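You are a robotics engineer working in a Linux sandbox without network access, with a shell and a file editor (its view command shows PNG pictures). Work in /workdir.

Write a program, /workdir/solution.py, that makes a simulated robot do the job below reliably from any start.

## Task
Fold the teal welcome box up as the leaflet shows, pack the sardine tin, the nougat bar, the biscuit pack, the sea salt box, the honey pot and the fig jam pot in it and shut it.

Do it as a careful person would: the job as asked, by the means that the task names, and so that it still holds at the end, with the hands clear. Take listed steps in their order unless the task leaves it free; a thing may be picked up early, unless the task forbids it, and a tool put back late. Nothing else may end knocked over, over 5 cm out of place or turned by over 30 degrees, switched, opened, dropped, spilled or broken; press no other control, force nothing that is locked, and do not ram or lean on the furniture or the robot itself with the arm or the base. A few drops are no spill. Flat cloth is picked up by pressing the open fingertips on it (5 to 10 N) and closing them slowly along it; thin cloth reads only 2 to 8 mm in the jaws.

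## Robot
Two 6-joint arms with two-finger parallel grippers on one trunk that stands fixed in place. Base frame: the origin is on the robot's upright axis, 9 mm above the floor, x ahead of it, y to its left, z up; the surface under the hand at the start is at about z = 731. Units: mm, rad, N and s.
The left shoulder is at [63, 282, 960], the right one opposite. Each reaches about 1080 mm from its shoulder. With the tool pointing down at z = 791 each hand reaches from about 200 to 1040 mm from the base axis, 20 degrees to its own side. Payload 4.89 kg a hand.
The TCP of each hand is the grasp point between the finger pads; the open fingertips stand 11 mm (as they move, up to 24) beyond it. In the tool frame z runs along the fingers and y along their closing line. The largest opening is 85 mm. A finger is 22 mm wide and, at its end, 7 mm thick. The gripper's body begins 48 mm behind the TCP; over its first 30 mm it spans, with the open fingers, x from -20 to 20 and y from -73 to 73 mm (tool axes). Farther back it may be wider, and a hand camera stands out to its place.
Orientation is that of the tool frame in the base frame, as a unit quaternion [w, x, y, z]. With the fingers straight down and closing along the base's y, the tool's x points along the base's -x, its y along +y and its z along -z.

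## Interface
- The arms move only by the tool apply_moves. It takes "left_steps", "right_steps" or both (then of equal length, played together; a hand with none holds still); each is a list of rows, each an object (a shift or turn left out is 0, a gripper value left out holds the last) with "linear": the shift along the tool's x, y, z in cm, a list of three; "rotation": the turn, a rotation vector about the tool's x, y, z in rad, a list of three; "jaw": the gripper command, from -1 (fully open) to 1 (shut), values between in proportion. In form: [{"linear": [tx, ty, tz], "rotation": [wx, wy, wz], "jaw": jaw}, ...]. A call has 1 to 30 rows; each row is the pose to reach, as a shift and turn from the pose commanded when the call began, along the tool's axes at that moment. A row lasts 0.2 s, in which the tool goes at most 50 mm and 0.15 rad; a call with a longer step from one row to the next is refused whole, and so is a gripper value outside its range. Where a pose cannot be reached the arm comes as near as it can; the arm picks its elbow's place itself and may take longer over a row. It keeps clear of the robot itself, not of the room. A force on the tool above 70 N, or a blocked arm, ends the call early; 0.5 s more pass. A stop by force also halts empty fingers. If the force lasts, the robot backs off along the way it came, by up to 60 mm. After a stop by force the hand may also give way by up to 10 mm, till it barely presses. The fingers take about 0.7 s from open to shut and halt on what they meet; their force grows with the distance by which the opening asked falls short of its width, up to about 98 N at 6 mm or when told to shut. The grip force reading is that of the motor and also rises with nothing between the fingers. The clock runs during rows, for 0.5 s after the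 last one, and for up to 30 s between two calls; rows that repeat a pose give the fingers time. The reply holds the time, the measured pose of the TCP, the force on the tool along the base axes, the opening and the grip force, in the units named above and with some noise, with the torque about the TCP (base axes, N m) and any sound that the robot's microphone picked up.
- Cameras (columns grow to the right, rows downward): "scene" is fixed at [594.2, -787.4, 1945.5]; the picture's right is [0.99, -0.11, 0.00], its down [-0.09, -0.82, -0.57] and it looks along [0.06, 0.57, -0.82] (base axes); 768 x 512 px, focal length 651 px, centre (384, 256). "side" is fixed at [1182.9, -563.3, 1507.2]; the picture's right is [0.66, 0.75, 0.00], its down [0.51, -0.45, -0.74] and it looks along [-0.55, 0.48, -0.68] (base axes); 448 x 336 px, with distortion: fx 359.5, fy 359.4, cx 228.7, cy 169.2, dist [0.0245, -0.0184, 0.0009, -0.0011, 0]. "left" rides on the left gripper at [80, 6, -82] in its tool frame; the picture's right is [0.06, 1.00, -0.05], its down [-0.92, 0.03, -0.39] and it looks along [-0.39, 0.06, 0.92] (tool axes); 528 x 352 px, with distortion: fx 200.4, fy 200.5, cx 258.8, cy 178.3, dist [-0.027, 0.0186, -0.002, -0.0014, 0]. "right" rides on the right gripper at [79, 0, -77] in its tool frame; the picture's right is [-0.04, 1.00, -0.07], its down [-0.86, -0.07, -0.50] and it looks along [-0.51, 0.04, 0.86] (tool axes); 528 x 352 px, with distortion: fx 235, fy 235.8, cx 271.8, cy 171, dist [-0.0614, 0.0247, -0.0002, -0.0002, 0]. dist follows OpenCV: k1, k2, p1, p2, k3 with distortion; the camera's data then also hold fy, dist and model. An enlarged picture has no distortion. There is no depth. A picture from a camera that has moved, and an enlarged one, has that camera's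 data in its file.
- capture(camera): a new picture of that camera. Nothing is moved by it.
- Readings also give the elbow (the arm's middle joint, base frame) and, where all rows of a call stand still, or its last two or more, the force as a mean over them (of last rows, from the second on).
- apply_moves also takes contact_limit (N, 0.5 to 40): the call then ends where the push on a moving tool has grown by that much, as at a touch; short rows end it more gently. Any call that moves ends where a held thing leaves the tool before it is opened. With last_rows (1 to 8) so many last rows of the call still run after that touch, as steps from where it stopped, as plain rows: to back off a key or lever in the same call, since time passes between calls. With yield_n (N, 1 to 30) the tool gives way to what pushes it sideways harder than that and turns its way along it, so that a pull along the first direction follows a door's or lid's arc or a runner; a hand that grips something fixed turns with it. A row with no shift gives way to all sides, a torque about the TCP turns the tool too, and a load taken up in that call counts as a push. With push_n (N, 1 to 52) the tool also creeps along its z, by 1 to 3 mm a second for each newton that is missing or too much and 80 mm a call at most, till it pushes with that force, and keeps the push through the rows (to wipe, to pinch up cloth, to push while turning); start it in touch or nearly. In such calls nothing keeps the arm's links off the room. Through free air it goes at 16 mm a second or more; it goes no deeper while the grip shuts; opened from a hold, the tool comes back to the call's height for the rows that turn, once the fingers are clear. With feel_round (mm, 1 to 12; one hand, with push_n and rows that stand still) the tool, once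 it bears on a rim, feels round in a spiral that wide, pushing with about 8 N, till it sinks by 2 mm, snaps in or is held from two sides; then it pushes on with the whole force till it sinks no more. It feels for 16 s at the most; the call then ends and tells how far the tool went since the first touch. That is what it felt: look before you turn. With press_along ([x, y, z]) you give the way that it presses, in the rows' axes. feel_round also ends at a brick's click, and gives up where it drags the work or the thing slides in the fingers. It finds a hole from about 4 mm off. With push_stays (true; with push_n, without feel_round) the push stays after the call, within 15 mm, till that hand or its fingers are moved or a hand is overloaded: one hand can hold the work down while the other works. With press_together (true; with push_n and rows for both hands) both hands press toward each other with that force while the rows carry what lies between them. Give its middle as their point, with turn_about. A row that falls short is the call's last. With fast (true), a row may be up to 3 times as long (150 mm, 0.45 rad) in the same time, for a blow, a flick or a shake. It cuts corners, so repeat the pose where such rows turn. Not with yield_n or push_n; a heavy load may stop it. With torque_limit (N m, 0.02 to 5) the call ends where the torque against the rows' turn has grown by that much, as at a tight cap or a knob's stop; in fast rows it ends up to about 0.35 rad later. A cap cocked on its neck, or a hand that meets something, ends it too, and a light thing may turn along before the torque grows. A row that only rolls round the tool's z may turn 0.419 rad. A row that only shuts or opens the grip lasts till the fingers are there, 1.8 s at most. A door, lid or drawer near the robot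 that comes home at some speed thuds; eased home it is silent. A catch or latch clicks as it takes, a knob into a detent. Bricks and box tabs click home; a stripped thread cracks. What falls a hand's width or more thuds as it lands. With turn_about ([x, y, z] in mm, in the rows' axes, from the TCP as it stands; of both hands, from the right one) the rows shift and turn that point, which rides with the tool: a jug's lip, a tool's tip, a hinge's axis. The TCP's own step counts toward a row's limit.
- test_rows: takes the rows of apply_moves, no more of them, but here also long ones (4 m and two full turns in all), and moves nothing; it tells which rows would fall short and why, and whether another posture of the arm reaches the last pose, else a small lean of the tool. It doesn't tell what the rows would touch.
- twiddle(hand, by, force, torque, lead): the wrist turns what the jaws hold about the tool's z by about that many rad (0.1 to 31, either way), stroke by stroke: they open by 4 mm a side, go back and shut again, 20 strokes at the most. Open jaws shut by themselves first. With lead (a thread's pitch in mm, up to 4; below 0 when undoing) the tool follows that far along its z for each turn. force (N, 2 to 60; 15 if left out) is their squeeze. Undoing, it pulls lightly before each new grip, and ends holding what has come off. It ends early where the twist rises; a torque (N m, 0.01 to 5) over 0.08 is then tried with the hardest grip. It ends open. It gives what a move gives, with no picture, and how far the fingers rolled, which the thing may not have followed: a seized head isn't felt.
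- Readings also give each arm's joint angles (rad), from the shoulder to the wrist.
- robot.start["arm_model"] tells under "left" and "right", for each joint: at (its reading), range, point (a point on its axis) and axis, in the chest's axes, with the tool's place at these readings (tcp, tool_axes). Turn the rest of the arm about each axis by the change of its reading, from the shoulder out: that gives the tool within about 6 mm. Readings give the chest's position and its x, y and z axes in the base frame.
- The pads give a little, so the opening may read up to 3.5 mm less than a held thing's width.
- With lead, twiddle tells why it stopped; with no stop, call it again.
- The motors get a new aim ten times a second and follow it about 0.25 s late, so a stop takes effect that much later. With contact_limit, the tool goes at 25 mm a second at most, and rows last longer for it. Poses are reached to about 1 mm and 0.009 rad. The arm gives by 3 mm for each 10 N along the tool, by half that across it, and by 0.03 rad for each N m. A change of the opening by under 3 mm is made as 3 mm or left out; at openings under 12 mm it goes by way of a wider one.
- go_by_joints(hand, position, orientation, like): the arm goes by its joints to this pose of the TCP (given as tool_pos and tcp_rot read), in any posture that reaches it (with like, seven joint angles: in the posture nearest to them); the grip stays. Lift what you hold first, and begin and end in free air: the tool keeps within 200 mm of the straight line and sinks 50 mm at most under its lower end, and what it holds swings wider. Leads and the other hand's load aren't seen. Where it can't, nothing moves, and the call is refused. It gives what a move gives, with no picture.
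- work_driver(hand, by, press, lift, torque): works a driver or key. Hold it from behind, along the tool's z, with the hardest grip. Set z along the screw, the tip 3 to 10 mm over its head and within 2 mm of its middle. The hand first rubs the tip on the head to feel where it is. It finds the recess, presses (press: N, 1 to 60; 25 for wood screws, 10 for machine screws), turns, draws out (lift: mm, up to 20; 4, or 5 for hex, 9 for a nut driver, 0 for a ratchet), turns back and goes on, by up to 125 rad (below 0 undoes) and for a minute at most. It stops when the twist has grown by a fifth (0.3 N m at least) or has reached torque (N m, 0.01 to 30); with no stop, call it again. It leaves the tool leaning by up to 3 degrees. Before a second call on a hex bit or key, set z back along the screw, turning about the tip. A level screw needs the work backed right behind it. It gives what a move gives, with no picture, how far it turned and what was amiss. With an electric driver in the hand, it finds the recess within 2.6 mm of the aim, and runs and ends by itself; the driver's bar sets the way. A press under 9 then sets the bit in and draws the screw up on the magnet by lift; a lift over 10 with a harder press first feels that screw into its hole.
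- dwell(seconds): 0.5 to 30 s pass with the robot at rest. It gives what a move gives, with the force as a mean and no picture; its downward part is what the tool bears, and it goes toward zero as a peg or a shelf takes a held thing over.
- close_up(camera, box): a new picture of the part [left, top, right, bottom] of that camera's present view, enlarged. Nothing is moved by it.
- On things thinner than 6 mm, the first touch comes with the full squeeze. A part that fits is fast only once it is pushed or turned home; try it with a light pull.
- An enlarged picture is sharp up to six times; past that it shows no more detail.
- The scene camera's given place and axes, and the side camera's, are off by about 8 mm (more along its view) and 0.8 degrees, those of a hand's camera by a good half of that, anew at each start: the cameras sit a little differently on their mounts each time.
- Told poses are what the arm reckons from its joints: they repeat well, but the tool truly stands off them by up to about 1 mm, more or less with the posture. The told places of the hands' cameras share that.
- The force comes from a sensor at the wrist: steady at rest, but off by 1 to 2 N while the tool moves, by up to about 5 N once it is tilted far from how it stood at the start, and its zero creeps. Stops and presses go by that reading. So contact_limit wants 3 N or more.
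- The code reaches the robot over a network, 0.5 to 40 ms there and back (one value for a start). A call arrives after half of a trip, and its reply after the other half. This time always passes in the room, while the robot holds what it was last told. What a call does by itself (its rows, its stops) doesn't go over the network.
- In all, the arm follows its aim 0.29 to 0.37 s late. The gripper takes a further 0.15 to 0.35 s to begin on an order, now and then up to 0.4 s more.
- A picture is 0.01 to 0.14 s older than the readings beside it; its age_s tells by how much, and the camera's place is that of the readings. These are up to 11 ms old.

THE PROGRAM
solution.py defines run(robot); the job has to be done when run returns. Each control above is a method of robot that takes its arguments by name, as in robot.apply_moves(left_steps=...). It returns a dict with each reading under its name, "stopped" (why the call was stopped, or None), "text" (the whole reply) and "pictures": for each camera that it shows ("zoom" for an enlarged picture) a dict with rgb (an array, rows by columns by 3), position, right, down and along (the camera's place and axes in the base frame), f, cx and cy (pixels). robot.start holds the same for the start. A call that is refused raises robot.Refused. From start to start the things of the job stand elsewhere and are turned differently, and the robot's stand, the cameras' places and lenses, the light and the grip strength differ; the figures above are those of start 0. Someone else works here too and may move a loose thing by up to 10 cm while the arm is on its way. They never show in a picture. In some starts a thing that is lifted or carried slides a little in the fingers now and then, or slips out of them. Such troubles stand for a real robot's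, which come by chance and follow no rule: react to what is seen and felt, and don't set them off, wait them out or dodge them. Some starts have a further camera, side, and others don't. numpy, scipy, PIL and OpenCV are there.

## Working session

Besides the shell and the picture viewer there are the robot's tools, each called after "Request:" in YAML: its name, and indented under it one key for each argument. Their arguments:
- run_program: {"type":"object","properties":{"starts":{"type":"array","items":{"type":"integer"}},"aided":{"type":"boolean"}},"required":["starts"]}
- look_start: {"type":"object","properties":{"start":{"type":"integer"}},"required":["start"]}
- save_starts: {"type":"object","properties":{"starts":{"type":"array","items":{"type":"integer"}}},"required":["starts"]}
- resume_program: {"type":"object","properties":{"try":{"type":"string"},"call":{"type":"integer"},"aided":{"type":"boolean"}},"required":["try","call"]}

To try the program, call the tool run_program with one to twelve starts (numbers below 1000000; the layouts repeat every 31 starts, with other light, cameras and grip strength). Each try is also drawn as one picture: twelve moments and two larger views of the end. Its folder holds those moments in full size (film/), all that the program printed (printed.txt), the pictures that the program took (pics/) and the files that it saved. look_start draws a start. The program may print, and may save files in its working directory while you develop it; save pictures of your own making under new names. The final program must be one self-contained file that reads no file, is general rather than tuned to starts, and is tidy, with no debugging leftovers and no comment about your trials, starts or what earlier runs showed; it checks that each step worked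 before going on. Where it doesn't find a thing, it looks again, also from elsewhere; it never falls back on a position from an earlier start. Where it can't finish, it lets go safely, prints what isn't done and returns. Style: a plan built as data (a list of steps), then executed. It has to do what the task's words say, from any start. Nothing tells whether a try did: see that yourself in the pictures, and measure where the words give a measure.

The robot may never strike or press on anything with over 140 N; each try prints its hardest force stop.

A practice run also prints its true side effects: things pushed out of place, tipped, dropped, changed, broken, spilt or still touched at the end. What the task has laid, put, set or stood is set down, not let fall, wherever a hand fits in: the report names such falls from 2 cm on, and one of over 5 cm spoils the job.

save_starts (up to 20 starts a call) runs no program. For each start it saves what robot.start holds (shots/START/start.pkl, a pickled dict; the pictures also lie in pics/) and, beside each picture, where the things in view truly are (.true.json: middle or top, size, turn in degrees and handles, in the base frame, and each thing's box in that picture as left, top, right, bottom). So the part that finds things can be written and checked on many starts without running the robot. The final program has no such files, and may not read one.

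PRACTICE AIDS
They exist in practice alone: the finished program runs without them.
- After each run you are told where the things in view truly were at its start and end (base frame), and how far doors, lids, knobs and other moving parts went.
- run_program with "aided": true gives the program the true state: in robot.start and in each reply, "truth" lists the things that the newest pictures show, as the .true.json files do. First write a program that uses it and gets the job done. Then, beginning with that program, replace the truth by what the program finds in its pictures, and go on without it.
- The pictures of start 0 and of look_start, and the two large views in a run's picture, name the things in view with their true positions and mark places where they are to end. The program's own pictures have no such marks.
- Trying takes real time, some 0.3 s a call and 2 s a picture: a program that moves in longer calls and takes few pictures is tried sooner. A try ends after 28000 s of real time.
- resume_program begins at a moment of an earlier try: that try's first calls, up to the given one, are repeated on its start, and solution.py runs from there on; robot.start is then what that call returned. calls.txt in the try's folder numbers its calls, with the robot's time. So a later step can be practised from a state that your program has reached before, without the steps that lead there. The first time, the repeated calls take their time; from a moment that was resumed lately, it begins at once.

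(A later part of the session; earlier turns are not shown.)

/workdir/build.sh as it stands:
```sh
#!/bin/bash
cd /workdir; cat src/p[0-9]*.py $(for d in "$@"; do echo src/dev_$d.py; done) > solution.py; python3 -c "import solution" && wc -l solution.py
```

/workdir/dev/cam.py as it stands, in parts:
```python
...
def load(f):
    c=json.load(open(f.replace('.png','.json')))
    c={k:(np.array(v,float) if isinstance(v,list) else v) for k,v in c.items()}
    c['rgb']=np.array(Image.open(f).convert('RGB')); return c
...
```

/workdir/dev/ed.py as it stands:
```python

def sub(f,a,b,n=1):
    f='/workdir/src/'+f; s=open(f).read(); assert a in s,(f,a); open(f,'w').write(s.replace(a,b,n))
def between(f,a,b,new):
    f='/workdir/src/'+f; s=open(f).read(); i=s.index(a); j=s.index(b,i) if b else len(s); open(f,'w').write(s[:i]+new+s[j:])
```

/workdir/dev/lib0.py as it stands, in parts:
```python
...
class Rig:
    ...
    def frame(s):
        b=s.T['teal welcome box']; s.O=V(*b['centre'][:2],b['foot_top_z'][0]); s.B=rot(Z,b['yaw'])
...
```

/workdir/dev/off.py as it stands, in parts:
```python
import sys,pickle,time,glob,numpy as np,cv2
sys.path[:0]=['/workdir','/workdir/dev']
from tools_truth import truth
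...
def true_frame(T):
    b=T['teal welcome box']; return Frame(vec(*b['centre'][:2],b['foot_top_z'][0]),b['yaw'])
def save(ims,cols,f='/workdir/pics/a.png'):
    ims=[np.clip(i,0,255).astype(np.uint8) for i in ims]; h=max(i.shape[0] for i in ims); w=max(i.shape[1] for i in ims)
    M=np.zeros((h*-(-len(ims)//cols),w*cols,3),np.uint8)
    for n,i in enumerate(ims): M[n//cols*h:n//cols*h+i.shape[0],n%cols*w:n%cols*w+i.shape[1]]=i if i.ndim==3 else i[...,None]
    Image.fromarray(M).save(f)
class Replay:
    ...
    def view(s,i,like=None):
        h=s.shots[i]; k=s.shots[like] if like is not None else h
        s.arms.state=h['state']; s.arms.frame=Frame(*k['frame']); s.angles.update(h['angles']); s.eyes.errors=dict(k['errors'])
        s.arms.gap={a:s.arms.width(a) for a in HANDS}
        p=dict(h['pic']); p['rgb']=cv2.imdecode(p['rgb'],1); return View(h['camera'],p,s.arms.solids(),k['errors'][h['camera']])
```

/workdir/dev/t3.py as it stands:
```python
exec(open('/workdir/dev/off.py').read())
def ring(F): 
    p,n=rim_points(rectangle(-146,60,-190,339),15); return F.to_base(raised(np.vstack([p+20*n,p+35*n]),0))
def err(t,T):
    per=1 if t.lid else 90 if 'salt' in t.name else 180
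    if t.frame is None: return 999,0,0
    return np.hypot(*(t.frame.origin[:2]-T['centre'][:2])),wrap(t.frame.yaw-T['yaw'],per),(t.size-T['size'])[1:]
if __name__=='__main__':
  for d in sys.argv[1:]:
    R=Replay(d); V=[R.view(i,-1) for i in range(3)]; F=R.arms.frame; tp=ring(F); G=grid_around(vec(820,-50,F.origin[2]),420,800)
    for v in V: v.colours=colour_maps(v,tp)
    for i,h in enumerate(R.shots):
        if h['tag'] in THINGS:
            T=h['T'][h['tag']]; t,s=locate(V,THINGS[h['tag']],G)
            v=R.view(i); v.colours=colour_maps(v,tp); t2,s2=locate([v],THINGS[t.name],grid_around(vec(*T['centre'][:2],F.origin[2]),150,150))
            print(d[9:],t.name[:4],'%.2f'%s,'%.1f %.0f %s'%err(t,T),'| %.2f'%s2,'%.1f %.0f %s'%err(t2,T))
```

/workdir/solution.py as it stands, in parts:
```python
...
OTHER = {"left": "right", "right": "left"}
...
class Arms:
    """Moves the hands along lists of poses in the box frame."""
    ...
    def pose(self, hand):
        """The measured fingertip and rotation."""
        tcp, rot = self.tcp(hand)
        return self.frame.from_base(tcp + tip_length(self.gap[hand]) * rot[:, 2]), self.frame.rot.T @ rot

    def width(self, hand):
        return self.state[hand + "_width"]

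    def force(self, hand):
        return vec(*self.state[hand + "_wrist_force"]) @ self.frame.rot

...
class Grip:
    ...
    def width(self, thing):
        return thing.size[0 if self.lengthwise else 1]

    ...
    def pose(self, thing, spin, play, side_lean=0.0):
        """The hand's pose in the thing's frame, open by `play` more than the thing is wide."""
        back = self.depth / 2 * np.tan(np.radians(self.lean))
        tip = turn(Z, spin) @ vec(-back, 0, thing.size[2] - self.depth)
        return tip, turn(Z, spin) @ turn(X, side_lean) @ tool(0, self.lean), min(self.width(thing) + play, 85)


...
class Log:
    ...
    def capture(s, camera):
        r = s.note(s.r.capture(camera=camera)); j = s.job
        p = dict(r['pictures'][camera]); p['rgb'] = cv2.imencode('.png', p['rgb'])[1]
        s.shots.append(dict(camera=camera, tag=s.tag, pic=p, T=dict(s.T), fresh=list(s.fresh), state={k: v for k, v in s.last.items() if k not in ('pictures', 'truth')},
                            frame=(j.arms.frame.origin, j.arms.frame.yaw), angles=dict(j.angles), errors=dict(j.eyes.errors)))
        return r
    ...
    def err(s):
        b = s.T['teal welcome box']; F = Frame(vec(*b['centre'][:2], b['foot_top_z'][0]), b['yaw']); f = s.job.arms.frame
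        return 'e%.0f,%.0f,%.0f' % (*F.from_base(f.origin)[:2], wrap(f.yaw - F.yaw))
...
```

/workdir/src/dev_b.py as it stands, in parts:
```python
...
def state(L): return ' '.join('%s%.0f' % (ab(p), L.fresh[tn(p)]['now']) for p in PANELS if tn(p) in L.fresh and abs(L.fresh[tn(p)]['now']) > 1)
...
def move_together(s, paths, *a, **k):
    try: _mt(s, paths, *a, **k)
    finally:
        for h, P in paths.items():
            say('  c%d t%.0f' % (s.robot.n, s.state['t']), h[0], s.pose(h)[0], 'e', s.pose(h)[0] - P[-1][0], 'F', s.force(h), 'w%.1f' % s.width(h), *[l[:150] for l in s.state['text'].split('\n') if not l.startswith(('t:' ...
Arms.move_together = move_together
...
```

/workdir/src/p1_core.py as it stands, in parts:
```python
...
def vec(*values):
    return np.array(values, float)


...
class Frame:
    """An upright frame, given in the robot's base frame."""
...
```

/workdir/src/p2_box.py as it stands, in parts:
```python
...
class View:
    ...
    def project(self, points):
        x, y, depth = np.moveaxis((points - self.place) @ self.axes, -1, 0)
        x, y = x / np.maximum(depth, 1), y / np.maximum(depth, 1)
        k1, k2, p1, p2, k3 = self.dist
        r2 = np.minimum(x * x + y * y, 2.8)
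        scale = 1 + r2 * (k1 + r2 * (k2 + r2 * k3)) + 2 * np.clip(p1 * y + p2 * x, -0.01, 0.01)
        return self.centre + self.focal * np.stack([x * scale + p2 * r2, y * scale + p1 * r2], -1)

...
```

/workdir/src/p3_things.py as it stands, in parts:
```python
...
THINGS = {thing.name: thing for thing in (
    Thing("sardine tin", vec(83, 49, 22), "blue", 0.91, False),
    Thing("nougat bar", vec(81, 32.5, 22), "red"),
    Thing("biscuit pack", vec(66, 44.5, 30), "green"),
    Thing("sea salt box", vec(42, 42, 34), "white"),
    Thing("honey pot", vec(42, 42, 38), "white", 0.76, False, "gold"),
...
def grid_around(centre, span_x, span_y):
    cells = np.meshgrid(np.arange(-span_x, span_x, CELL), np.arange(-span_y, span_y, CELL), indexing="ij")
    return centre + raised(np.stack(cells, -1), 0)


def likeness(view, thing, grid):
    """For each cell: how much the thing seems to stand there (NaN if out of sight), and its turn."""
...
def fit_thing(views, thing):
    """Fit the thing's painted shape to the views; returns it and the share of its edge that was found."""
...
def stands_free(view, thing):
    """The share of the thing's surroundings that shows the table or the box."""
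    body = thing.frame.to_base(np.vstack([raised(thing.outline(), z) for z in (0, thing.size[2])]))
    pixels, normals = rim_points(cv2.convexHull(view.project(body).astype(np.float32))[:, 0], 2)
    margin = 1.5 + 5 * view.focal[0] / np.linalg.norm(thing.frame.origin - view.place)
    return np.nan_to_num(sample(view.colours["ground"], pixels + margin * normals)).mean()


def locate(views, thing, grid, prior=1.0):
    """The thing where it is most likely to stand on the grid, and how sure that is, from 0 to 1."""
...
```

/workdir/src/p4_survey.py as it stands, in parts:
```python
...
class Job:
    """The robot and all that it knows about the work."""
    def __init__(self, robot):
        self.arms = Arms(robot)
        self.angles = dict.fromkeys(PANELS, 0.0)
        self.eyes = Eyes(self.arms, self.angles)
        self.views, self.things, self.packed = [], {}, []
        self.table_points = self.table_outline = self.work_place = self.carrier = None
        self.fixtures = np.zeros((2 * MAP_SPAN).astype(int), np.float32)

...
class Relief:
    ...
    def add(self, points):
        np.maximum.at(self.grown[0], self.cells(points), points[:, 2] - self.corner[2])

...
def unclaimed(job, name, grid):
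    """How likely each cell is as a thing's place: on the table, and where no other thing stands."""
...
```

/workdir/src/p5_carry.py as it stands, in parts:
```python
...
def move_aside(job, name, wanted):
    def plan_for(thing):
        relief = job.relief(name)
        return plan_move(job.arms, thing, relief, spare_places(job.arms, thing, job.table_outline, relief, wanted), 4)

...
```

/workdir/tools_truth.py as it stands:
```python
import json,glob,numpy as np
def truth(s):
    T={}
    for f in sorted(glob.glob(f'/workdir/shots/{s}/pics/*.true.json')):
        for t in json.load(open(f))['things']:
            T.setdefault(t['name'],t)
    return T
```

View /workdir/pics/a.png

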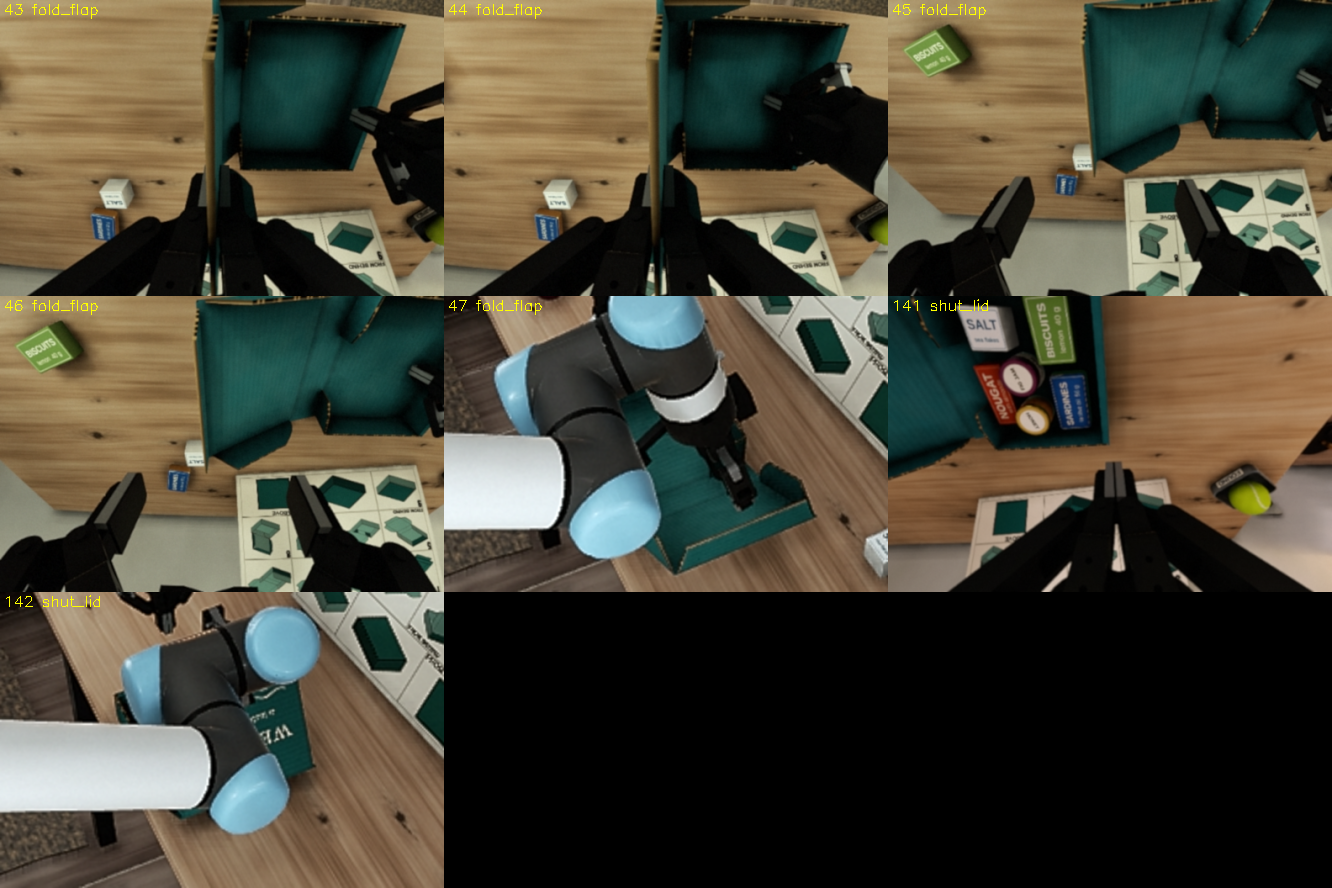

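```bash
cd /workdir; cat > dev/t8.py <<'EOF'
import sys; sys.path.insert(0,'/workdir/dev')
from off import *
def job_for(d,i):
    R=Replay(d); h=R.shots[i]
    sts=sorted((int(f.split('st')[-1][:-4]),f) for f in glob.glob(f'/workdir/runs/{d}/st*.pkl'))
    D=[x for x in (pickle.load(open(f,'rb')) for _,f in sts) if x['tag']==h['tag']][0]
    j=Job(R); j.arms=R.arms; j.eyes=R.eyes; j.angles=R.angles; j.table_points=D['job']['table_points']; j.table_outline=D['job']['table_outline']
    j.things={n:replace(THINGS[n],size=t[0],frame=Frame(*t[1:])) for n,t in D['things'].items()}
    return R,j
def look(R,j,i):
    j.eyes.look=lambda c:R.view(i); return j.look(R.shots[i]['camera'])
if __name__=='__main__':
  ims=[]
  for a in sys.argv[1:]:
    d,i=a.split(':'); i=int(i); R,j=job_for(d,i); h=R.shots[i]; name=h['tag'][5:]; v=look(R,j,i); t=h['T'][name]
    p=vec(*t['centre'][:2],t['foot_top_z'][0]); p[2]=j.arms.frame.origin[2]+(3 if p[2]>j.arms.frame.origin[2]+1.8 else 0); g=grid_around(p,180,180)
    sc,_=likeness(v,THINGS[name],g); th,s=locate([v],THINGS[name],g,unclaimed(j,name,g))
    f,sh=fit_thing([v],replace(THINGS[name],frame=Frame(p,t['yaw'])))
    print(a,name,t['size'],'like %.2f sure %.2f'%(np.nanmax(sc[57:64,57:64]),s),th.frame and th.frame.origin-p,'truthfit share %.2f free %.2f'%(sh,stands_free(v,f)),f.size)
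    c=v.project(p+15*Z).astype(int); c=np.clip(c,60,(468,292))
    for im in (v.rgb,v.colours[th.paint]*255,v.colours['ground']*255): ims.append(cv2.resize(im[c[1]-60:c[1]+60,c[0]-60:c[0]+60],(360,360),interpolation=cv2.INTER_NEAREST))
  save(ims,3)
EOF
python3 - <<'EOF'
import pickle
for d in ('046_start13','046_start0'):
    L=pickle.load(open(f'/workdir/runs/{d}/log.pkl','rb'))['shots']
    print(d,' '.join('%d%s%s'%(i,h['camera'][0],h['tag'][5:7]) for i,h in enumerate(L) if h['tag'].startswith(('pack sard','pack nou')))[:500])
EOF
awk '/STEP pack nougat/,0' runs/046_start0/full.txt | cut -c1-130 | head -48
```

```text
046_start13 48rsa 49rsa 50rsa 51rsa 52lsa 53rsa 54ssa 55rsa 56lsa 57rsa 58ssa 59rsa 60lsa 61rsa 62ssa 63rsa 64lsa 65rsa 66ssa 67rsa 68lsa 69rsa 70ssa 71rsa 72lsa 73rsa 74ssa 75rsa 76lsa 77rsa 78ssa 79rsa 80lsa 81rsa 82ssa 83rsa 84lsa 85rsa 86ssa 87rsa 88lsa 89rsa 90ssa 91rsa 92lsa 93rsa 94ssa 95rsa 96lsa 97rsa 98ssa 99rsa 100lsa 101rsa 102ssa 103rsa 104rsa 105rsa 106ssa 107lsa 108lsa 109ssa 110lno 111lno 112lno 113sno 114rno 115lno 116sno
046_start0 51lsa 52lsa 53lsa 54lsa 55ssa 56rno 57rno 58rno 59sno 60lno 61lno 62lno 63rno 64rno 65sno 66lno 67lno 68lno 69rno 70rno 71sno 72lno 73lno 74lno 75lno 76rno 77sno 78lno 79lno 80lno 81lno 82lno 83rno 84rno 85rno 86rno 87sno
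STEP pack nougat bar after call 250
  c251 t484 l [  19.5 -328.1  349.5] e [-1.  -0.3 -0.5] F [ 0.4 -0.1  0.7] w0.0
  c252 t487 r [136.4 491.6 179.7] e [ 0.2  0.4 -0.4] F [-0.4 -0.2 -0.5] w85.1
  c254 t490 r [147.9 487.6  64.4] e [-0.2 -0.7  0.6] F [-0.2  0.4 -0.4] w56.3
  c256 t491 r [147.3 488.5  28.5] e [-0.8  0.  -0.3] F [-0.5  0.2  0.2] w56.3
  c257 t492 r [147.9 488.3   7.8] e [-0.1 -0.1 -1. ] F [-0.2 -0.1  0.1] w56.3
  c258 t494 r [148.2 488.5   9.5] e [0.1 0.1 0.7] F [-0.4 -0.2 -0.5] w34.4
  c259 t495 r [148.2 488.5   9.2] e [0.1 0.1 0.4] F [-0.4  0.1 -0.5] w31.1
  c260 t498 r [148.2 488.6   9.1] e [0.2 0.2 0.4] F [-0.2 -0.1  0. ] w30.0
  c261 t499 r [148.5 488.4  29.2] e [ 0.4 -0.   0.5] F [ 0.1 -0.2 -1.2] w30.0
  c262 t505 r [-22.5  61.6  65.5] e [ 1.5 -0.5 -1.2] F [-0.4  0.1 -0.5] w30.0
  c266 t507 r [-24.5  62.2  66.6] e [-0.5  0.1 -0.1] F [-0.2 -0.3 -0.7] w30.0
  c267 t510 r [-24.8  62.4  12.2] e [-0.8  0.3  1.5] F [ 0.3 -0.1  0.9] w30.0
  c268 t512 r [-24.6  62.5  11. ] e [ 0.1  0.1 -1.2] F [ 0.2  0.1 -0.2] w35.3
  c269 t514 r [-23.9  62.4  64.2] e [ 0.9 -0.  -1.5] F [-0.2  0.1 -0.7] w35.3
  c270 t518 r [318.1 414.8 347.3] e [ 2.1  0.5 -2.7] F [-0.7  0.1 -0.8] w0.0
  c271 t522 l [ -9.2   8.4 182.9] e [-0.7 -0.7 -0.2] F [0.1 0.1 0.3] w85.1
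  c273 t524 l [-32.2  71.3 183.1] e [-0.  -0.1 -0. ] F [-0.3 -0.1  0.2] w85.1
  c275 t528 l [  20.2 -329.1  348.8] e [ 1.  -0.4 -1.2] F [ 0.7 -0.3  0.7] w0.0
  c276 t533 r [-23.2  60.8  66.2] e [ 1.3 -1.2 -0.4] F [-0.1  0.1  0. ] w44.8
  c278 t534 r [-25.1  61.3  31.9] e [-0.7 -0.4  0.3] F [-0.6  0.  -0.4] w44.8
  c279 t535 r [-24.6  61.5  11.9] e [-0.2 -0.3  0.3] F [-0.3 -0.2  0. ] w44.8
  c280 t536 r [-24.4  61.2  11.5] e [-0.  -0.6 -0. ] F [ 0.1 -0.7 -0.6] w32.8
  c281 t538 r [-24.4  61.5  11.3] e [-0.1 -0.3 -0.2] F [ 0.2 -0.8 -0.5] w30.8
  c282 t540 r [-24.4  61.5  11.2] e [-0.1 -0.3 -0.4] F [ 0.3 -0.8  0.3] w30.0
  c283 t541 r [-24.4  61.7  31.7] e [-0.  -0.1  0.1] F [-0.7 -0.1 -1.4] w30.0
  c284 t543 r [-24.3  62.7  66.7] e [-0.3  0.2  0.1] F [-0.1 -0.3 -0.7] w30.0
  c288 t545 r [-24.4  62.6  66.6] e [-0.4  0.1  0. ] F [-0.3 -0.4 -0.8] w30.0
  c289 t549 r [-24.2  62.6  14.7] e [-0.2  0.2  4.1] F [0.2 0.  0.9] w30.0 stopped in row 15 (right hand): the force on the tool c
  c290 t550 r [-23.9  62.5  14.6] e [ 0.3 -0.1 -0.1] F [-0.4  0.1 -0.3] w35.3
  c291 t551 r [-23.8  62.4  65.2] e [ 0.4 -0.3 -0.3] F [-0.4 -0.4 -1.1] w34.7
  c292 t556 r [318.3 413.1 349.5] e [ 2.  -0.6 -0.5] F [-0.6  0.7 -0.6] w0.0
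  c293 t559 l [ -8.6   9.1 183.2] e [-0.1  0.   0.1] F [0.  0.3 0.3] w85.1
  c295 t562 l [-31.3  72.  182.7] e [ 0.9  0.2 -0.4] F [0.2 0.1 0.4] w85.1
  c297 t565 l [  17.  -329.9  349.1] e [-1.9 -0.9 -0.9] F [ 0.6 -0.8  1.2] w0.0
  c298 t570 r [-26.1  62.5  67. ] e [-2.   0.   0.5] F [-0.4 -0.   0.2] w55.7
  c300 t571 r [-26.   63.   32.1] e [0.7 0.9 0.6] F [ 0.4 -0.1 -0.1] w55.7
  c301 t572 r [-26.2  62.9  11.9] e [0.4 0.8 0.4] F [-0.2 -0.1  0.5] w55.7
  c302 t574 r [-26.8  62.   11.5] e [-0.1 -0.1 -0. ] F [-0.4 -0.2 -0.9] w32.8
  c305 t578 r [-26.6  62.2  11.5] e [ 0.   0.1 -0.1] F [-0.4  0.5 -0.4] w29.1
  c306 t579 r [-26.6  62.2  11.4] e [ 0.   0.1 -0.1] F [ 0.   0.5 -0.3] w27.7
  c307 t580 r [-26.4  62.2  31.3] e [ 0.2  0.1 -0.2] F [-0.3 -0.4 -1.5] w27.7
  c308 t583 r [-24.   62.5  66.5] e [ 0.   0.1 -0. ] F [-0.4 -0.  -0.8] w27.7
  c312 t584 r [-23.8  62.2  66.3] e [ 0.2 -0.3 -0.2] F [-0.6 -0.3 -0.7] w27.7
  c313 t588 r [-24.   62.2  11.3] e [ 0.  -0.3  0.8] F [-0.3 -0.7  1.7] w27.7
  c314 t590 r [-23.7  62.2  10.6] e [ 0.2  0.  -0.7] F [-0.5 -0.4 -0.4] w32.8
  c315 t591 r [-23.8  62.   64.9] e [ 0.2 -0.2 -0.7] F [-0.1 -0.2 -1. ] w32.8
  c316 t595 r [316.7 412.9 349.3] e [ 0.5 -0.8 -0.7] F [-0.5 -0.2 -0.7] w0.0
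```

```bash
cd /workdir; python3 - <<'EOF'
import pickle,glob,re
L=pickle.load(open('/workdir/runs/046_start0/log.pkl','rb'))['shots']
for i in (56,60,66,72,78): print(i,L[i]['T']['nougat bar'])
for d in ('043_start10','045_start13','046_start13','046_start0'):
    L=pickle.load(open(f'/workdir/runs/{d}/log.pkl','rb'))['shots']; seen=set()
    for h in L:
        if h['tag'].startswith('pack'):
            t=h['T'][h['tag'][5:]]
            for a in ('left','right'):
                w=h['state'][a+'_width']
                if 20<w<t['size'][1]+2 or (h['tag'][5:8]=='bis' and abs(w-t['size'][0])<4):
                    k=(h['tag'],round(w))
                    if k not in seen: seen.add(k); print(d,h['tag'],t['size'],w,h['state'][a+'_grasp_force'])
EOF
python3 dev/t8.py 046_start13:51 046_start13:55 046_start0:60
```

```text
56 {'name': 'nougat bar', 'centre': [782.0, -407.0, 742.0], 'size': [78.0, 31.0, 22.0], 'yaw': 5.0, 'tilt': 0, 'foot_top_z': [731.0, 753.0]}
60 {'name': 'nougat bar', 'centre': [783.0, 54.0, 799.0], 'size': [78.0, 31.0, 22.0], 'yaw': 22.0, 'tilt': 0, 'foot_top_z': [788.0, 809.0]}
66 {'name': 'nougat bar', 'centre': [786.0, 53.0, 801.0], 'size': [78.0, 31.0, 22.0], 'yaw': 22.0, 'tilt': 0, 'foot_top_z': [790.0, 811.0]}
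72 {'name': 'nougat bar', 'centre': [783.0, 52.0, 800.0], 'size': [78.0, 31.0, 22.0], 'yaw': 22.0, 'tilt': 0, 'foot_top_z': [790.0, 811.0]}
78 {'name': 'nougat bar', 'centre': [783.0, 52.0, 745.0], 'size': [78.0, 31.0, 22.0], 'yaw': 22.0, 'tilt': 0, 'foot_top_z': [734.0, 756.0]}
043_start10 pack sardine tin [80.0, 47.0, 21.0] 46.8 33.5
043_start10 pack nougat bar [82.0, 33.0, 23.0] 32.0 19.4
043_start10 pack biscuit pack [62.0, 41.0, 32.0] 39.6 13.2
043_start10 pack sea salt box [44.0, 44.0, 33.0] 43.2 24.5
043_start10 pack honey pot [42.0, 42.0, 37.0] 41.9 30.6
043_start10 pack fig jam pot [42.0, 42.0, 37.0] 41.6 7.0
045_start13 pack sardine tin [83.0, 49.0, 23.0] 48.8 19.6
045_start13 pack nougat bar [86.0, 34.0, 21.0] 33.2 19.8
045_start13 pack biscuit pack [66.0, 44.0, 30.0] 69.2 0.0
045_start13 pack biscuit pack [66.0, 44.0, 30.0] 43.2 16.9
045_start13 pack sea salt box [40.0, 40.0, 36.0] 40.0 19.9
045_start13 pack honey pot [45.0, 45.0, 40.0] 45.2 20.2
045_start13 pack fig jam pot [45.0, 45.0, 40.0] 44.9 20.4
046_start13 pack sardine tin [83.0, 49.0, 23.0] 48.8 19.2
046_start13 pack nougat bar [86.0, 34.0, 21.0] 33.2 17.6
046_start13 pack biscuit pack [66.0, 44.0, 30.0] 43.2 15.5
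046_start13 pack honey pot [45.0, 45.0, 40.0] 45.2 20.0
046_start13 pack fig jam pot [45.0, 45.0, 40.0] 44.9 5.2
046_start0 pack sardine tin [85.0, 49.0, 23.0] 49.6 51.0
046_start0 pack nougat bar [78.0, 31.0, 22.0] 30.0 27.5
046_start0 pack nougat bar [78.0, 31.0, 22.0] 27.7 18.4
046_start13:51 sardine tin [83.0, 49.0, 23.0] like 0.91 sure 0.29 [0.1 0.5 0. ] truthfit share 0.56 free 1.00 [80.5 47.5 21.9]
046_start13:55 sardine tin [83.0, 49.0, 23.0] like 0.91 sure 0.32 [0.3 0.4 0. ] truthfit share 0.59 free 1.00 [80.6 47.6 21.9]
046_start0:60 nougat bar [78.0, 31.0, 22.0] like 0.06 sure 0.12 [ -6.1 -68.8   0. ] truthfit share 0.00 free 1.00 [81.  32.5 22. ]
```

View /workdir/pics/a.png

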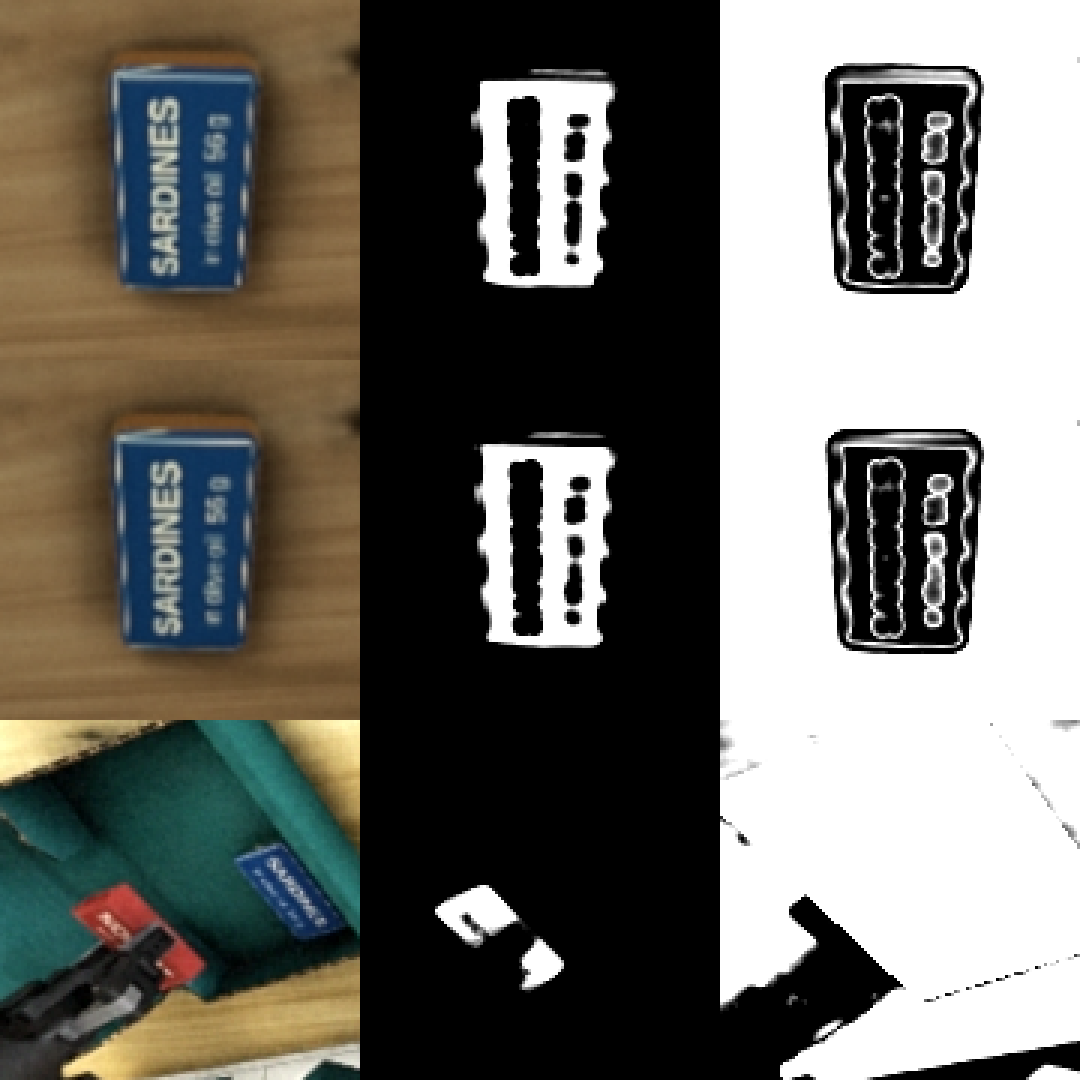

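```bash
cd /workdir; python3 dev/t8.py 046_start0:61 046_start0:62; cat dev/t5.py | head -40
```

```text
046_start0:61 nougat bar [78.0, 31.0, 22.0] like 0.86 sure 0.27 [-4.7 -4.2  0. ] truthfit share 0.33 free 1.00 [75.1 30.1 19.9]
046_start0:62 nougat bar [78.0, 31.0, 22.0] like 0.87 sure 0.87 [-0.5  0.4  0. ] truthfit share 1.00 free 1.00 [77.3 31.  21.4]
__name__='x'; exec(open('/workdir/dev/t3.py').read())
C=pickle.load(open('dev/cal.pkl','rb')); ims=[]; good=[]
for n in range(40):
    A=Arms(Fake(n)); E=Eyes(A,dict.fromkeys(PANELS,0.0)); E.errors=C[n][2]; F=Frame(*C[n][:2]); V=[E.look(c) for c in('left','right','scene')]; T=truth(n)
    G=grid_around(vec(820,-50,F.origin[2]),420,800)
    for v in V: v.colours=colour_maps(v,ring(F))
    for k in THINGS:
        if k not in T: continue
        t,s=locate(V,THINGS[k],G); e=err(t,T[k])
        if e[0]>18 or s<.25:
            print(n,k,'%.2f %.0f'%(s,e[0]))
            for p in (vec(*T[k]['centre']),t.frame.origin+20*Z if t.frame else F.origin):
                for v in V: ims.append(cv2.resize(cv2.getRectSubPix(v.rgb,(56,56),tuple(np.clip(v.project(p),-99,999))),None,fx=2,fy=2))
        else: good.append(s)
print(np.percentile(good,[5,25,50,90])*100); save(ims,12)
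```

View /workdir/pics/a.png

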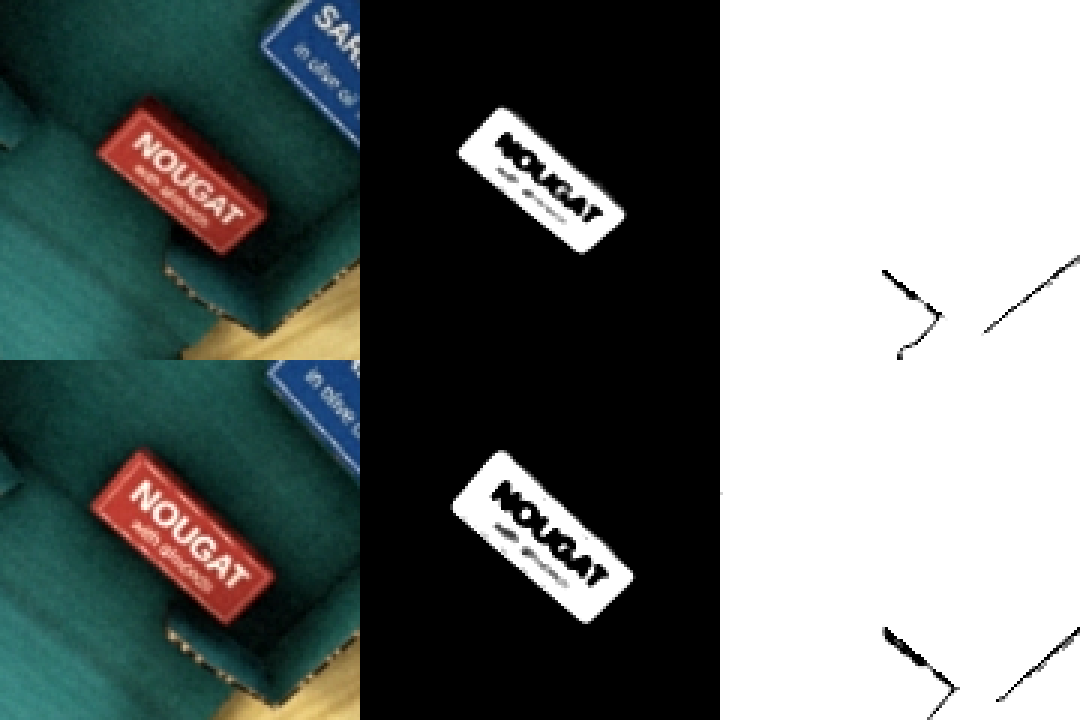

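```bash
cd /workdir/runs; for s in 19 29; do awk '/STEP fold_ear far front/,/STEP fold_ear near/' 046_start$s/full.txt | grep ' r \[' | tail -3 | cut -c1-110; awk '/STEP raise_front/,/STEP roll/' 046_start$s/full.txt | cut -c1-130; done; awk '/STEP roll_front/,0' 046_start29/full.txt | cut -c1-110 | head -20;  awk '/STEP roll_front/,/STEP fold_ear/' 046_start0/full.txt | cut -c1-110 | head -20; awk '/STEP roll_front/,/STEP fold_ear/' 046_start13/full.txt | cut -c1-110 | head -20
```

```text
  c93 t182 r [ 0.4 50.8  3.9] e [ 0.4 -0.3  3.9] F [1.9 2.1 7.8] w0.0
  c94 t183 r [ 0.4 50.7  3. ] e [-0.  -0.1 -0.9] F [11.1  9.6 49.4] w0.0
  c95 t185 r [ 0.2 50.7  3. ] e [-3.3 -2.6 -0. ] F [ 2.2  0.7 50.8] w0.0
STEP raise_front  after call 108
  c109 t215 l [  -1.3 -208.7    8.5] e [-0.5 -0.   0.5] F [-0.  -0.4  0.3] w26.0
  c110 t217 l [  -1.1 -201.3    1. ] e [-0.3 -2.6  2. ] F [-0.2 -6.2  3.4] w26.0
  c111 t220 l [  -0.4 -200.1    7.3] e [ 0.  -3.9 -0.5] F [-1.1 -8.7 -0.3] w26.0
  c112 t223 l [  -0.9 -112.3   78.1] e [ -0.9  55.2 -31.9] F [ 0.7 -3.3  2. ] w26.0 stops so far: 1, the hardest at 70 N stopped i
  c113 t225 r [ -0.3  50.1 101.7] e [-0.7 -0.4 -2.5] F [-0.2  0.6 -0.9] w0.0 stops so far: 1, the hardest at 70 N
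  c114 t229 l [ -29.  -170.   149.8] e [ 1.   0.  -0.2] F [-0.3 -0.3 -0.3] w26.0 stops so far: 1, the hardest at 70 N
  c115 t231 r [ 0.4 57.5 70.7] e [ 0.4 -0.5  0.7] F [-0.4  0.9 -0.2] w0.0 stops so far: 1, the hardest at 70 N
c108 t231 raise_front   | FW24 WT28 IW2 FS80 FFE77 NS76 NFE76 e2,-57,-0
  c120 t236 l [ 353.6 -297.7  348.5] e [ 0.8 -1.2 -1.5] F [-0.4 -0.4 -0.3] w0.0 stops so far: 1, the hardest at 70 N
  c120 t236 r [ -0.9 420.3 349.8] e [ 1.4 -0.1 -0.2] F [-0.7  0.3 -0.7] w0.0 stops so far: 1, the hardest at 70 N
  c109 t205 r [ 0.1 51.   3.5] e [-0.  -0.  -0.7] F [13.9  6.6 49.6] w0.0
  c110 t207 r [ 0.1 50.8  3.5] e [-3.9 -1.9  0.1] F [ 5.   2.6 49.5] w0.0
  c111 t209 r [-0.2 51.1  3.5] e [-1.6 -0.4 -0. ] F [-1.5  0.3 50.4] w0.0
STEP raise_front  after call 124
  c125 t238 l [  -0.4 -209.7    8.3] e [ 0.4 -1.1  0.3] F [-0.1  0.1  0.6] w26.1
  c126 t240 l [  -0.9 -200.6   -0.7] e [-0.  -2.   0.3] F [-0.3 -4.2  0.1] w26.1
  c127 t243 l [  -0.5 -199.5    6.2] e [-0.3 -3.9  0.1] F [ 0.3 -8.4  1.2] w26.1
  c128 t249 l [   0.1 -167.9  109.8] e [ 0.1 -0.4 -0.2] F [-0.2  0.  -0.4] w26.1
  c129 t253 l [  -0.6 -174.9  109.9] e [-0.6  0.1 -0.1] F [-0.4 -0.  -0.4] w46.8
c124 t253 raise_front  FW=43/44 WT=46/27 | FW44 WT27 IW17 FS82 FBE-33 NS82 NBE-28 e1,0,0
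STEP roll_front  after call 131
STEP roll_front  after call 131
  c132 t255 l [   0.4 -166.8   63.3] e [0.4 0.  0. ] F [-0.3 -0.1 -0.2] w46.8
  c133 t259 l [ -0.1 -68.9  42.7] e [-0.1 -1.1  5.4] F [ 3.6 -1.9 11.2] w48.0
  c134 t261 l [  0.1 -68.   36.6] e [0.1 0.2 5.1] F [ 3.9  0.6 10.9] w46.8
  c135 t262 l [ -0.2 -69.1  33.2] e [-0.2  0.7  6.5] F [ 4.7 -0.2 12.9] w42.5
  c137 t266 l [ -0.2 -72.8  23.9] e [-0.2 -0.5  1.1] F [-1.3 -0.1  5.3] w33.9
  c138 t267 l [ -0.2 -75.8  22.2] e [-0.2 -0.1  2.2] F [0.4 1.2 6.7] w26.1
  c140 t269 l [ -0.6 -76.5  20.6] e [-0.6 -0.3  3.6] F [ 1.7 -2.7  8. ] w23.8
  c141 t271 l [ -0.4 -77.9  20.1] e [-0.4 -0.2  3.1] F [-0.4 -2.3  7.3] w21.4
  c142 t272 l [ -0.4 -79.   20. ] e [-0.4  0.2  2. ] F [-1.2  0.5  3.6] w19.1
  c143 t273 l [ -0.2 -80.6  20.1] e [-0.2  0.2  1.1] F [-1.4 -0.4  2.6] w15.2
  c144 t274 l [ -0.4 -81.7  19.7] e [-0.4  0.6 -0.3] F [-2.4  2.1  0.2] w12.9
  c145 t276 l [ -0.3 -82.1  19.6] e [-0.3  1.6 -1.4] F [-3.2  3.3 -1.6] w11.3
  c146 t278 l [ -1.2 -83.   13.5] e [-1.2 -0.2  1.5] F [-2.7 -0.4  4.1] w10.1
  c147 t280 l [ -0.3 -82.6  13.7] e [-0.3  0.9 -0.3] F [-3.4  2.1  1. ] w19.5
  c148 t282 l [ -0.1 -77.1  69.7] e [-0.1 -0.6 -0.3] F [-0.3  0.  -0.1] w0.0
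  c149 t283 l [  0.5 -74.4  51.5] e [ 0.5  2.1 11.5] F [ 7.5  3.6 22.6] w0.0
  c150 t284 l [  0.1 -76.8  90.1] e [ 0.1 -0.3  0.1] F [-0.1 -0.4 -0.5] w0.0
  c151 t286 r [ 4.4 49.9 76.7] e [  3.6  -0.8 -26.8] F [ 0.1 -0.1 -1.4] w0.0
  c152 t289 l [ -30.  -171.2  149.8] e [-0.  -1.2 -0.2] F [-0.7  0.2  0.5] w26.1
STEP roll_front  after call 100
  c101 t197 l [  -0.6 -166.5   63.2] e [-0.6  0.3 -0.1] F [ 1.4 -1.5  1.1] w46.8
  c102 t201 l [  0.2 -68.3  39.4] e [ 0.2 -0.5  2.2] F [ 1.5 -3.5  6.8] w47.3
  c103 t203 l [ -0.  -68.8  33.6] e [-0.  -0.5  2.1] F [ 0.2 -2.4  6.2] w44.8
  c104 t204 l [  0.1 -69.6  29.9] e [0.1 0.2 3.3] F [-1.1 -1.5  7. ] w41.2
  c105 t206 l [  0.2 -71.5  26. ] e [0.2 0.9 3.2] F [-1.1 -0.5  7.2] w34.7
  c106 t207 l [  0.2 -74.9  23.2] e [0.2 0.8 3.3] F [0.5 0.1 7. ] w26.9
  c108 t210 l [  0.3 -75.8  18.5] e [0.3 0.4 1.5] F [1.7 0.6 3.2] w24.1
  c110 t213 l [ -0.2 -77.6  17.1] e [-0.2  0.1  0.1] F [ 0.1 -1.9  0.7] w21.3
  c111 t215 l [ -0.2 -78.5  17.2] e [-0.2  0.8 -0.8] F [-1.3  2.7 -3. ] w19.6
  c112 t216 l [ -0.3 -79.1  17.3] e [-0.3  1.7 -1.7] F [-0.7  3.6 -4.7] w18.5
  c113 t218 l [ -0.2 -80.3  18.1] e [-0.2  1.9 -1.9] F [ 0.6  3.2 -6.4] w15.7
  c114 t220 l [ -0.2 -82.   17.8] e [-0.2  1.8 -3.2] F [-0.7  4.2 -7.2] w12.3
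  c115 t224 l [ -0.4 -83.1  17.6] e [-0.4 -0.3  5.6] F [ 3.3 -3.  13.5] w10.4
  c116 t225 l [  0.  -83.5  13.6] e [ 0.   0.  -0.4] F [ 0.  -0.2  0.5] w19.6
  c117 t227 l [  0.1 -76.3  69.9] e [ 0.1  0.2 -0.1] F [-0.  -0.3  0. ] w0.0
  c118 t229 l [ -0.6 -72.7  48.3] e [-0.6  3.8  8.3] F [ 0.9  8.1 16.4] w0.0
  c119 t230 l [ -0.  -76.5  89.9] e [-0.   0.  -0.1] F [-0.1  0.1 -0.3] w0.0
  c120 t231 r [ 3.8 48.3 75.9] e [  3.6  -2.  -27.4] F [-0.6 -0.8 -0.2] w0.0
  c121 t234 l [ -30.1 -169.8  150.1] e [-0.1  0.2  0.1] F [ 0.6 -0.4  0.4] w26.0
STEP roll_front  after call 116
  c117 t224 l [   0.1 -166.9   63. ] e [ 0.1 -0.1 -0.2] F [-0.2  0.7  0.7] w46.8
  c118 t228 l [ -1.1 -68.1  39.8] e [-1.1 -0.2  2.5] F [ 0.  -1.   5.1] w47.6
  c119 t230 l [ -1.2 -68.3  34. ] e [-1.2 -0.   2.5] F [ 1.8 -0.9  5. ] w44.9
  c120 t231 l [ -1.2 -69.5  30.1] e [-1.2  0.4  3.4] F [-0.7  0.4  8.1] w41.7
  c121 t233 l [ -1.3 -72.   25.7] e [-1.3  0.4  2.9] F [0.9 0.5 6.7] w34.9
  c123 t235 l [ -1.1 -75.2  22.5] e [-1.1  0.5  2.6] F [-1.2  2.5  6. ] w27.2
  c124 t237 l [ -0.5 -76.2  19.4] e [-0.5  0.1  2.4] F [-1.1  0.9  6.4] w23.6
  c125 t238 l [ -0.7 -76.8  18.9] e [-0.7  1.   1.9] F [-2.2  3.7  4. ] w21.9
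  c126 t240 l [ -0.6 -77.7  18.9] e [-0.6  1.6  0.9] F [-1.8  5.   1.9] w20.7
  c127 t241 l [ -0.6 -78.5  18.8] e [-0.6  2.3 -0.2] F [-1.1  7.3 -0.3] w20.1
  c128 t242 l [ -0.6 -79.3  19.2] e [-0.6  3.  -0.8] F [-2.9  7.6 -1.7] w18.0
  c129 t244 l [ -0.5 -83.3  20.2] e [-0.5  0.4 -0.8] F [-1.6  3.9 -1.6] w9.5
  c130 t247 l [ -0.8 -83.5   9. ] e [-0.8 -0.7 -3. ] F [-3.7  3.  -5.9] w9.5 heard: click, click
  c131 t249 l [  0.1 -83.6  14. ] e [ 0.1 -0.1 -0. ] F [-0.3  0.5 -0.4] w20.1
  c132 t250 l [  0.4 -77.3  69.7] e [ 0.4 -0.8 -0.3] F [-0.3 -0.4  0. ] w0.0
  c133 t252 l [ -0.2 -74.8  49. ] e [-0.2  1.7  9. ] F [ 2.2  2.9 17.6] w0.0
  c134 t253 l [ -0.3 -76.7  89.3] e [-0.3 -0.2 -0.7] F [ 0.   0.  -0.1] w0.0
c116 t253 roll_front   | FW89 WT95 IW85 FS90 FFE90 NS90 NFE90 e-0,0,0
STEP fold_ear far back ear after call 135
```

```bash
cd /workdir; grep -h "passed its limit" runs/045*/full.txt runs/046_start19/full.txt runs/043*/full.txt | cut -c1-230; grep -B3 -A2 -h "passed its limit" runs/045_start19/full.txt | cut -c1-120 | head -8; cat mont.py | head -20; ls runs/046_start19/film
```

```text
  c164 t311 l [  0.3 -82.5  58. ] e [  0.3 -10.2 -12. ] F [0.2 0.  0.6] w36.1 stops so far: 1, the hardest at 88 N stopped in row 5 (right hand): the force on the tool passed its limit at 88 N (the readings are from after the stop
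  c99 t193 l [ -61.2 -107.2   29.5] e [15.5  8.9  9.7] F [-0.6 -1.1 -0.8] w0.0 stops so far: 1, the hardest at 73 N stopped in row 14 (left hand): the force on the tool passed its limit at 73 N (the readings are from after the sto
  c102 t185 l [ -62.4 -106.1   32.1] e [14.2  9.9 12.3] F [-0.8 -0.6  1.6] w0.0 stops so far: 1, the hardest at 74 N stopped in row 14 (left hand): the force on the tool passed its limit at 74 N (the readings are from after the st
  c112 t223 l [  -0.9 -112.3   78.1] e [ -0.9  55.2 -31.9] F [ 0.7 -3.3  2. ] w26.0 stops so far: 1, the hardest at 70 N stopped in row 14 (right hand): the force on the tool passed its limit at 70 N (the readings are from after t
  c95 t185 r [ 0.1 50.9  3. ] e [-3.3 -2.9  0. ] F [ 2.9  1.3 50.5] w0.0
  c96 t187 r [ 0.2 50.9  2.9] e [-0.8 -0.2 -0.1] F [ 0.7  1.2 51.2] w0.0
  c98 t190 l [-142.2  -91.8   19.1] e [-1.3 -0.4 -0.7] F [-0.2 -0.8 -0.6] w0.0
  c99 t193 l [ -61.2 -107.2   29.5] e [15.5  8.9  9.7] F [-0.6 -1.1 -0.8] w0.0 stops so far: 1, the hardest at 73 N stop
  c100 t196 l [-140.8  -94.1   21.8] e [ 0.1 -2.7  2. ] F [-0.2 -0.5 -0.2] w0.0 stops so far: 1, the hardest at 73 N
  c102 t204 l [ -76.2 -115.7   19.4] e [ 0.4  0.4 -0.4] F [ 0.4 -0.7 -0.7] w0.0 stops so far: 1, the hardest at 73 N
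import sys
from PIL import Image
out,cols=sys.argv[1],int(sys.argv[2]); ims=[Image.open(f).convert('RGB') for f in sys.argv[3:]]
w=max(i.width for i in ims); h=max(i.height for i in ims)
k=min(1,1400/(w*cols)); w,h=int(w*k),int(h*k)
M=Image.new('RGB',(w*cols,h*((len(ims)+cols-1)//cols)))
for n,i in enumerate(ims):
    s=min(w/i.width,h/i.height); M.paste(i.resize((int(i.width*s),int(i.height*s)),Image.LANCZOS),(n%cols*w,n//cols*h))
M.save(out)
00_0s.png
01_17s.png
02_40s.png
03_69s.png
04_88s.png
05_105s.png
06_124s.png
07_146s.png
08_171s.png
09_198s.png
10_223s.png
11_236s.png
```

```bash
cd /workdir; python3 - <<'EOF'
exec(open('/workdir/dev/ed.py').read())
sub('dev_b.py',"'w%.1f' % s.width(h), *[l[:150]","'w%.1f/%.0f' % (s.width(h), s.state[h + '_grasp_force']), state(s.robot), *[l[:150]")
sub('dev_b.py',"if not l.startswith(('t:', 'left', 'right', 'chest'))","if not l.startswith(('t:', 'left', 'right', 'chest', 'stops so'))")
EOF
cat > src/dev_x.py <<'EOF'

def split(n, cams=(), which=None):
    """dev: moves of n or more poses go pose by pose, printing"""
    def move(s, hand, *poses, **k):
        if len(poses) < n: return s.move_together({hand: poses}, **k)
        for p in poses:
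            try: s.move_together({hand: [p]}, **k)
            finally:
                T = {}
                for c in cams: s.robot.capture(c); T.update(s.robot.fresh)
                if cams: s.robot.fresh = T
                print(len(s.robot.shots) - 1, s.pose(hand)[0].round().astype(int), s.force(hand).round().astype(int), s.force(OTHER[hand]).round().astype(int), ' '.join(a for a in state(s.robot).split() if not which or a.startswith(which)), s.robot.err(), s.clicks or '')
    Arms.move = move
EOF
./build.sh log b x; cat >> solution.py <<'EOF'
RESUME=('046_start19',108); STEPS=1
split(10, ('right','scene'))
EOF
```

```text
1891 solution.py
```

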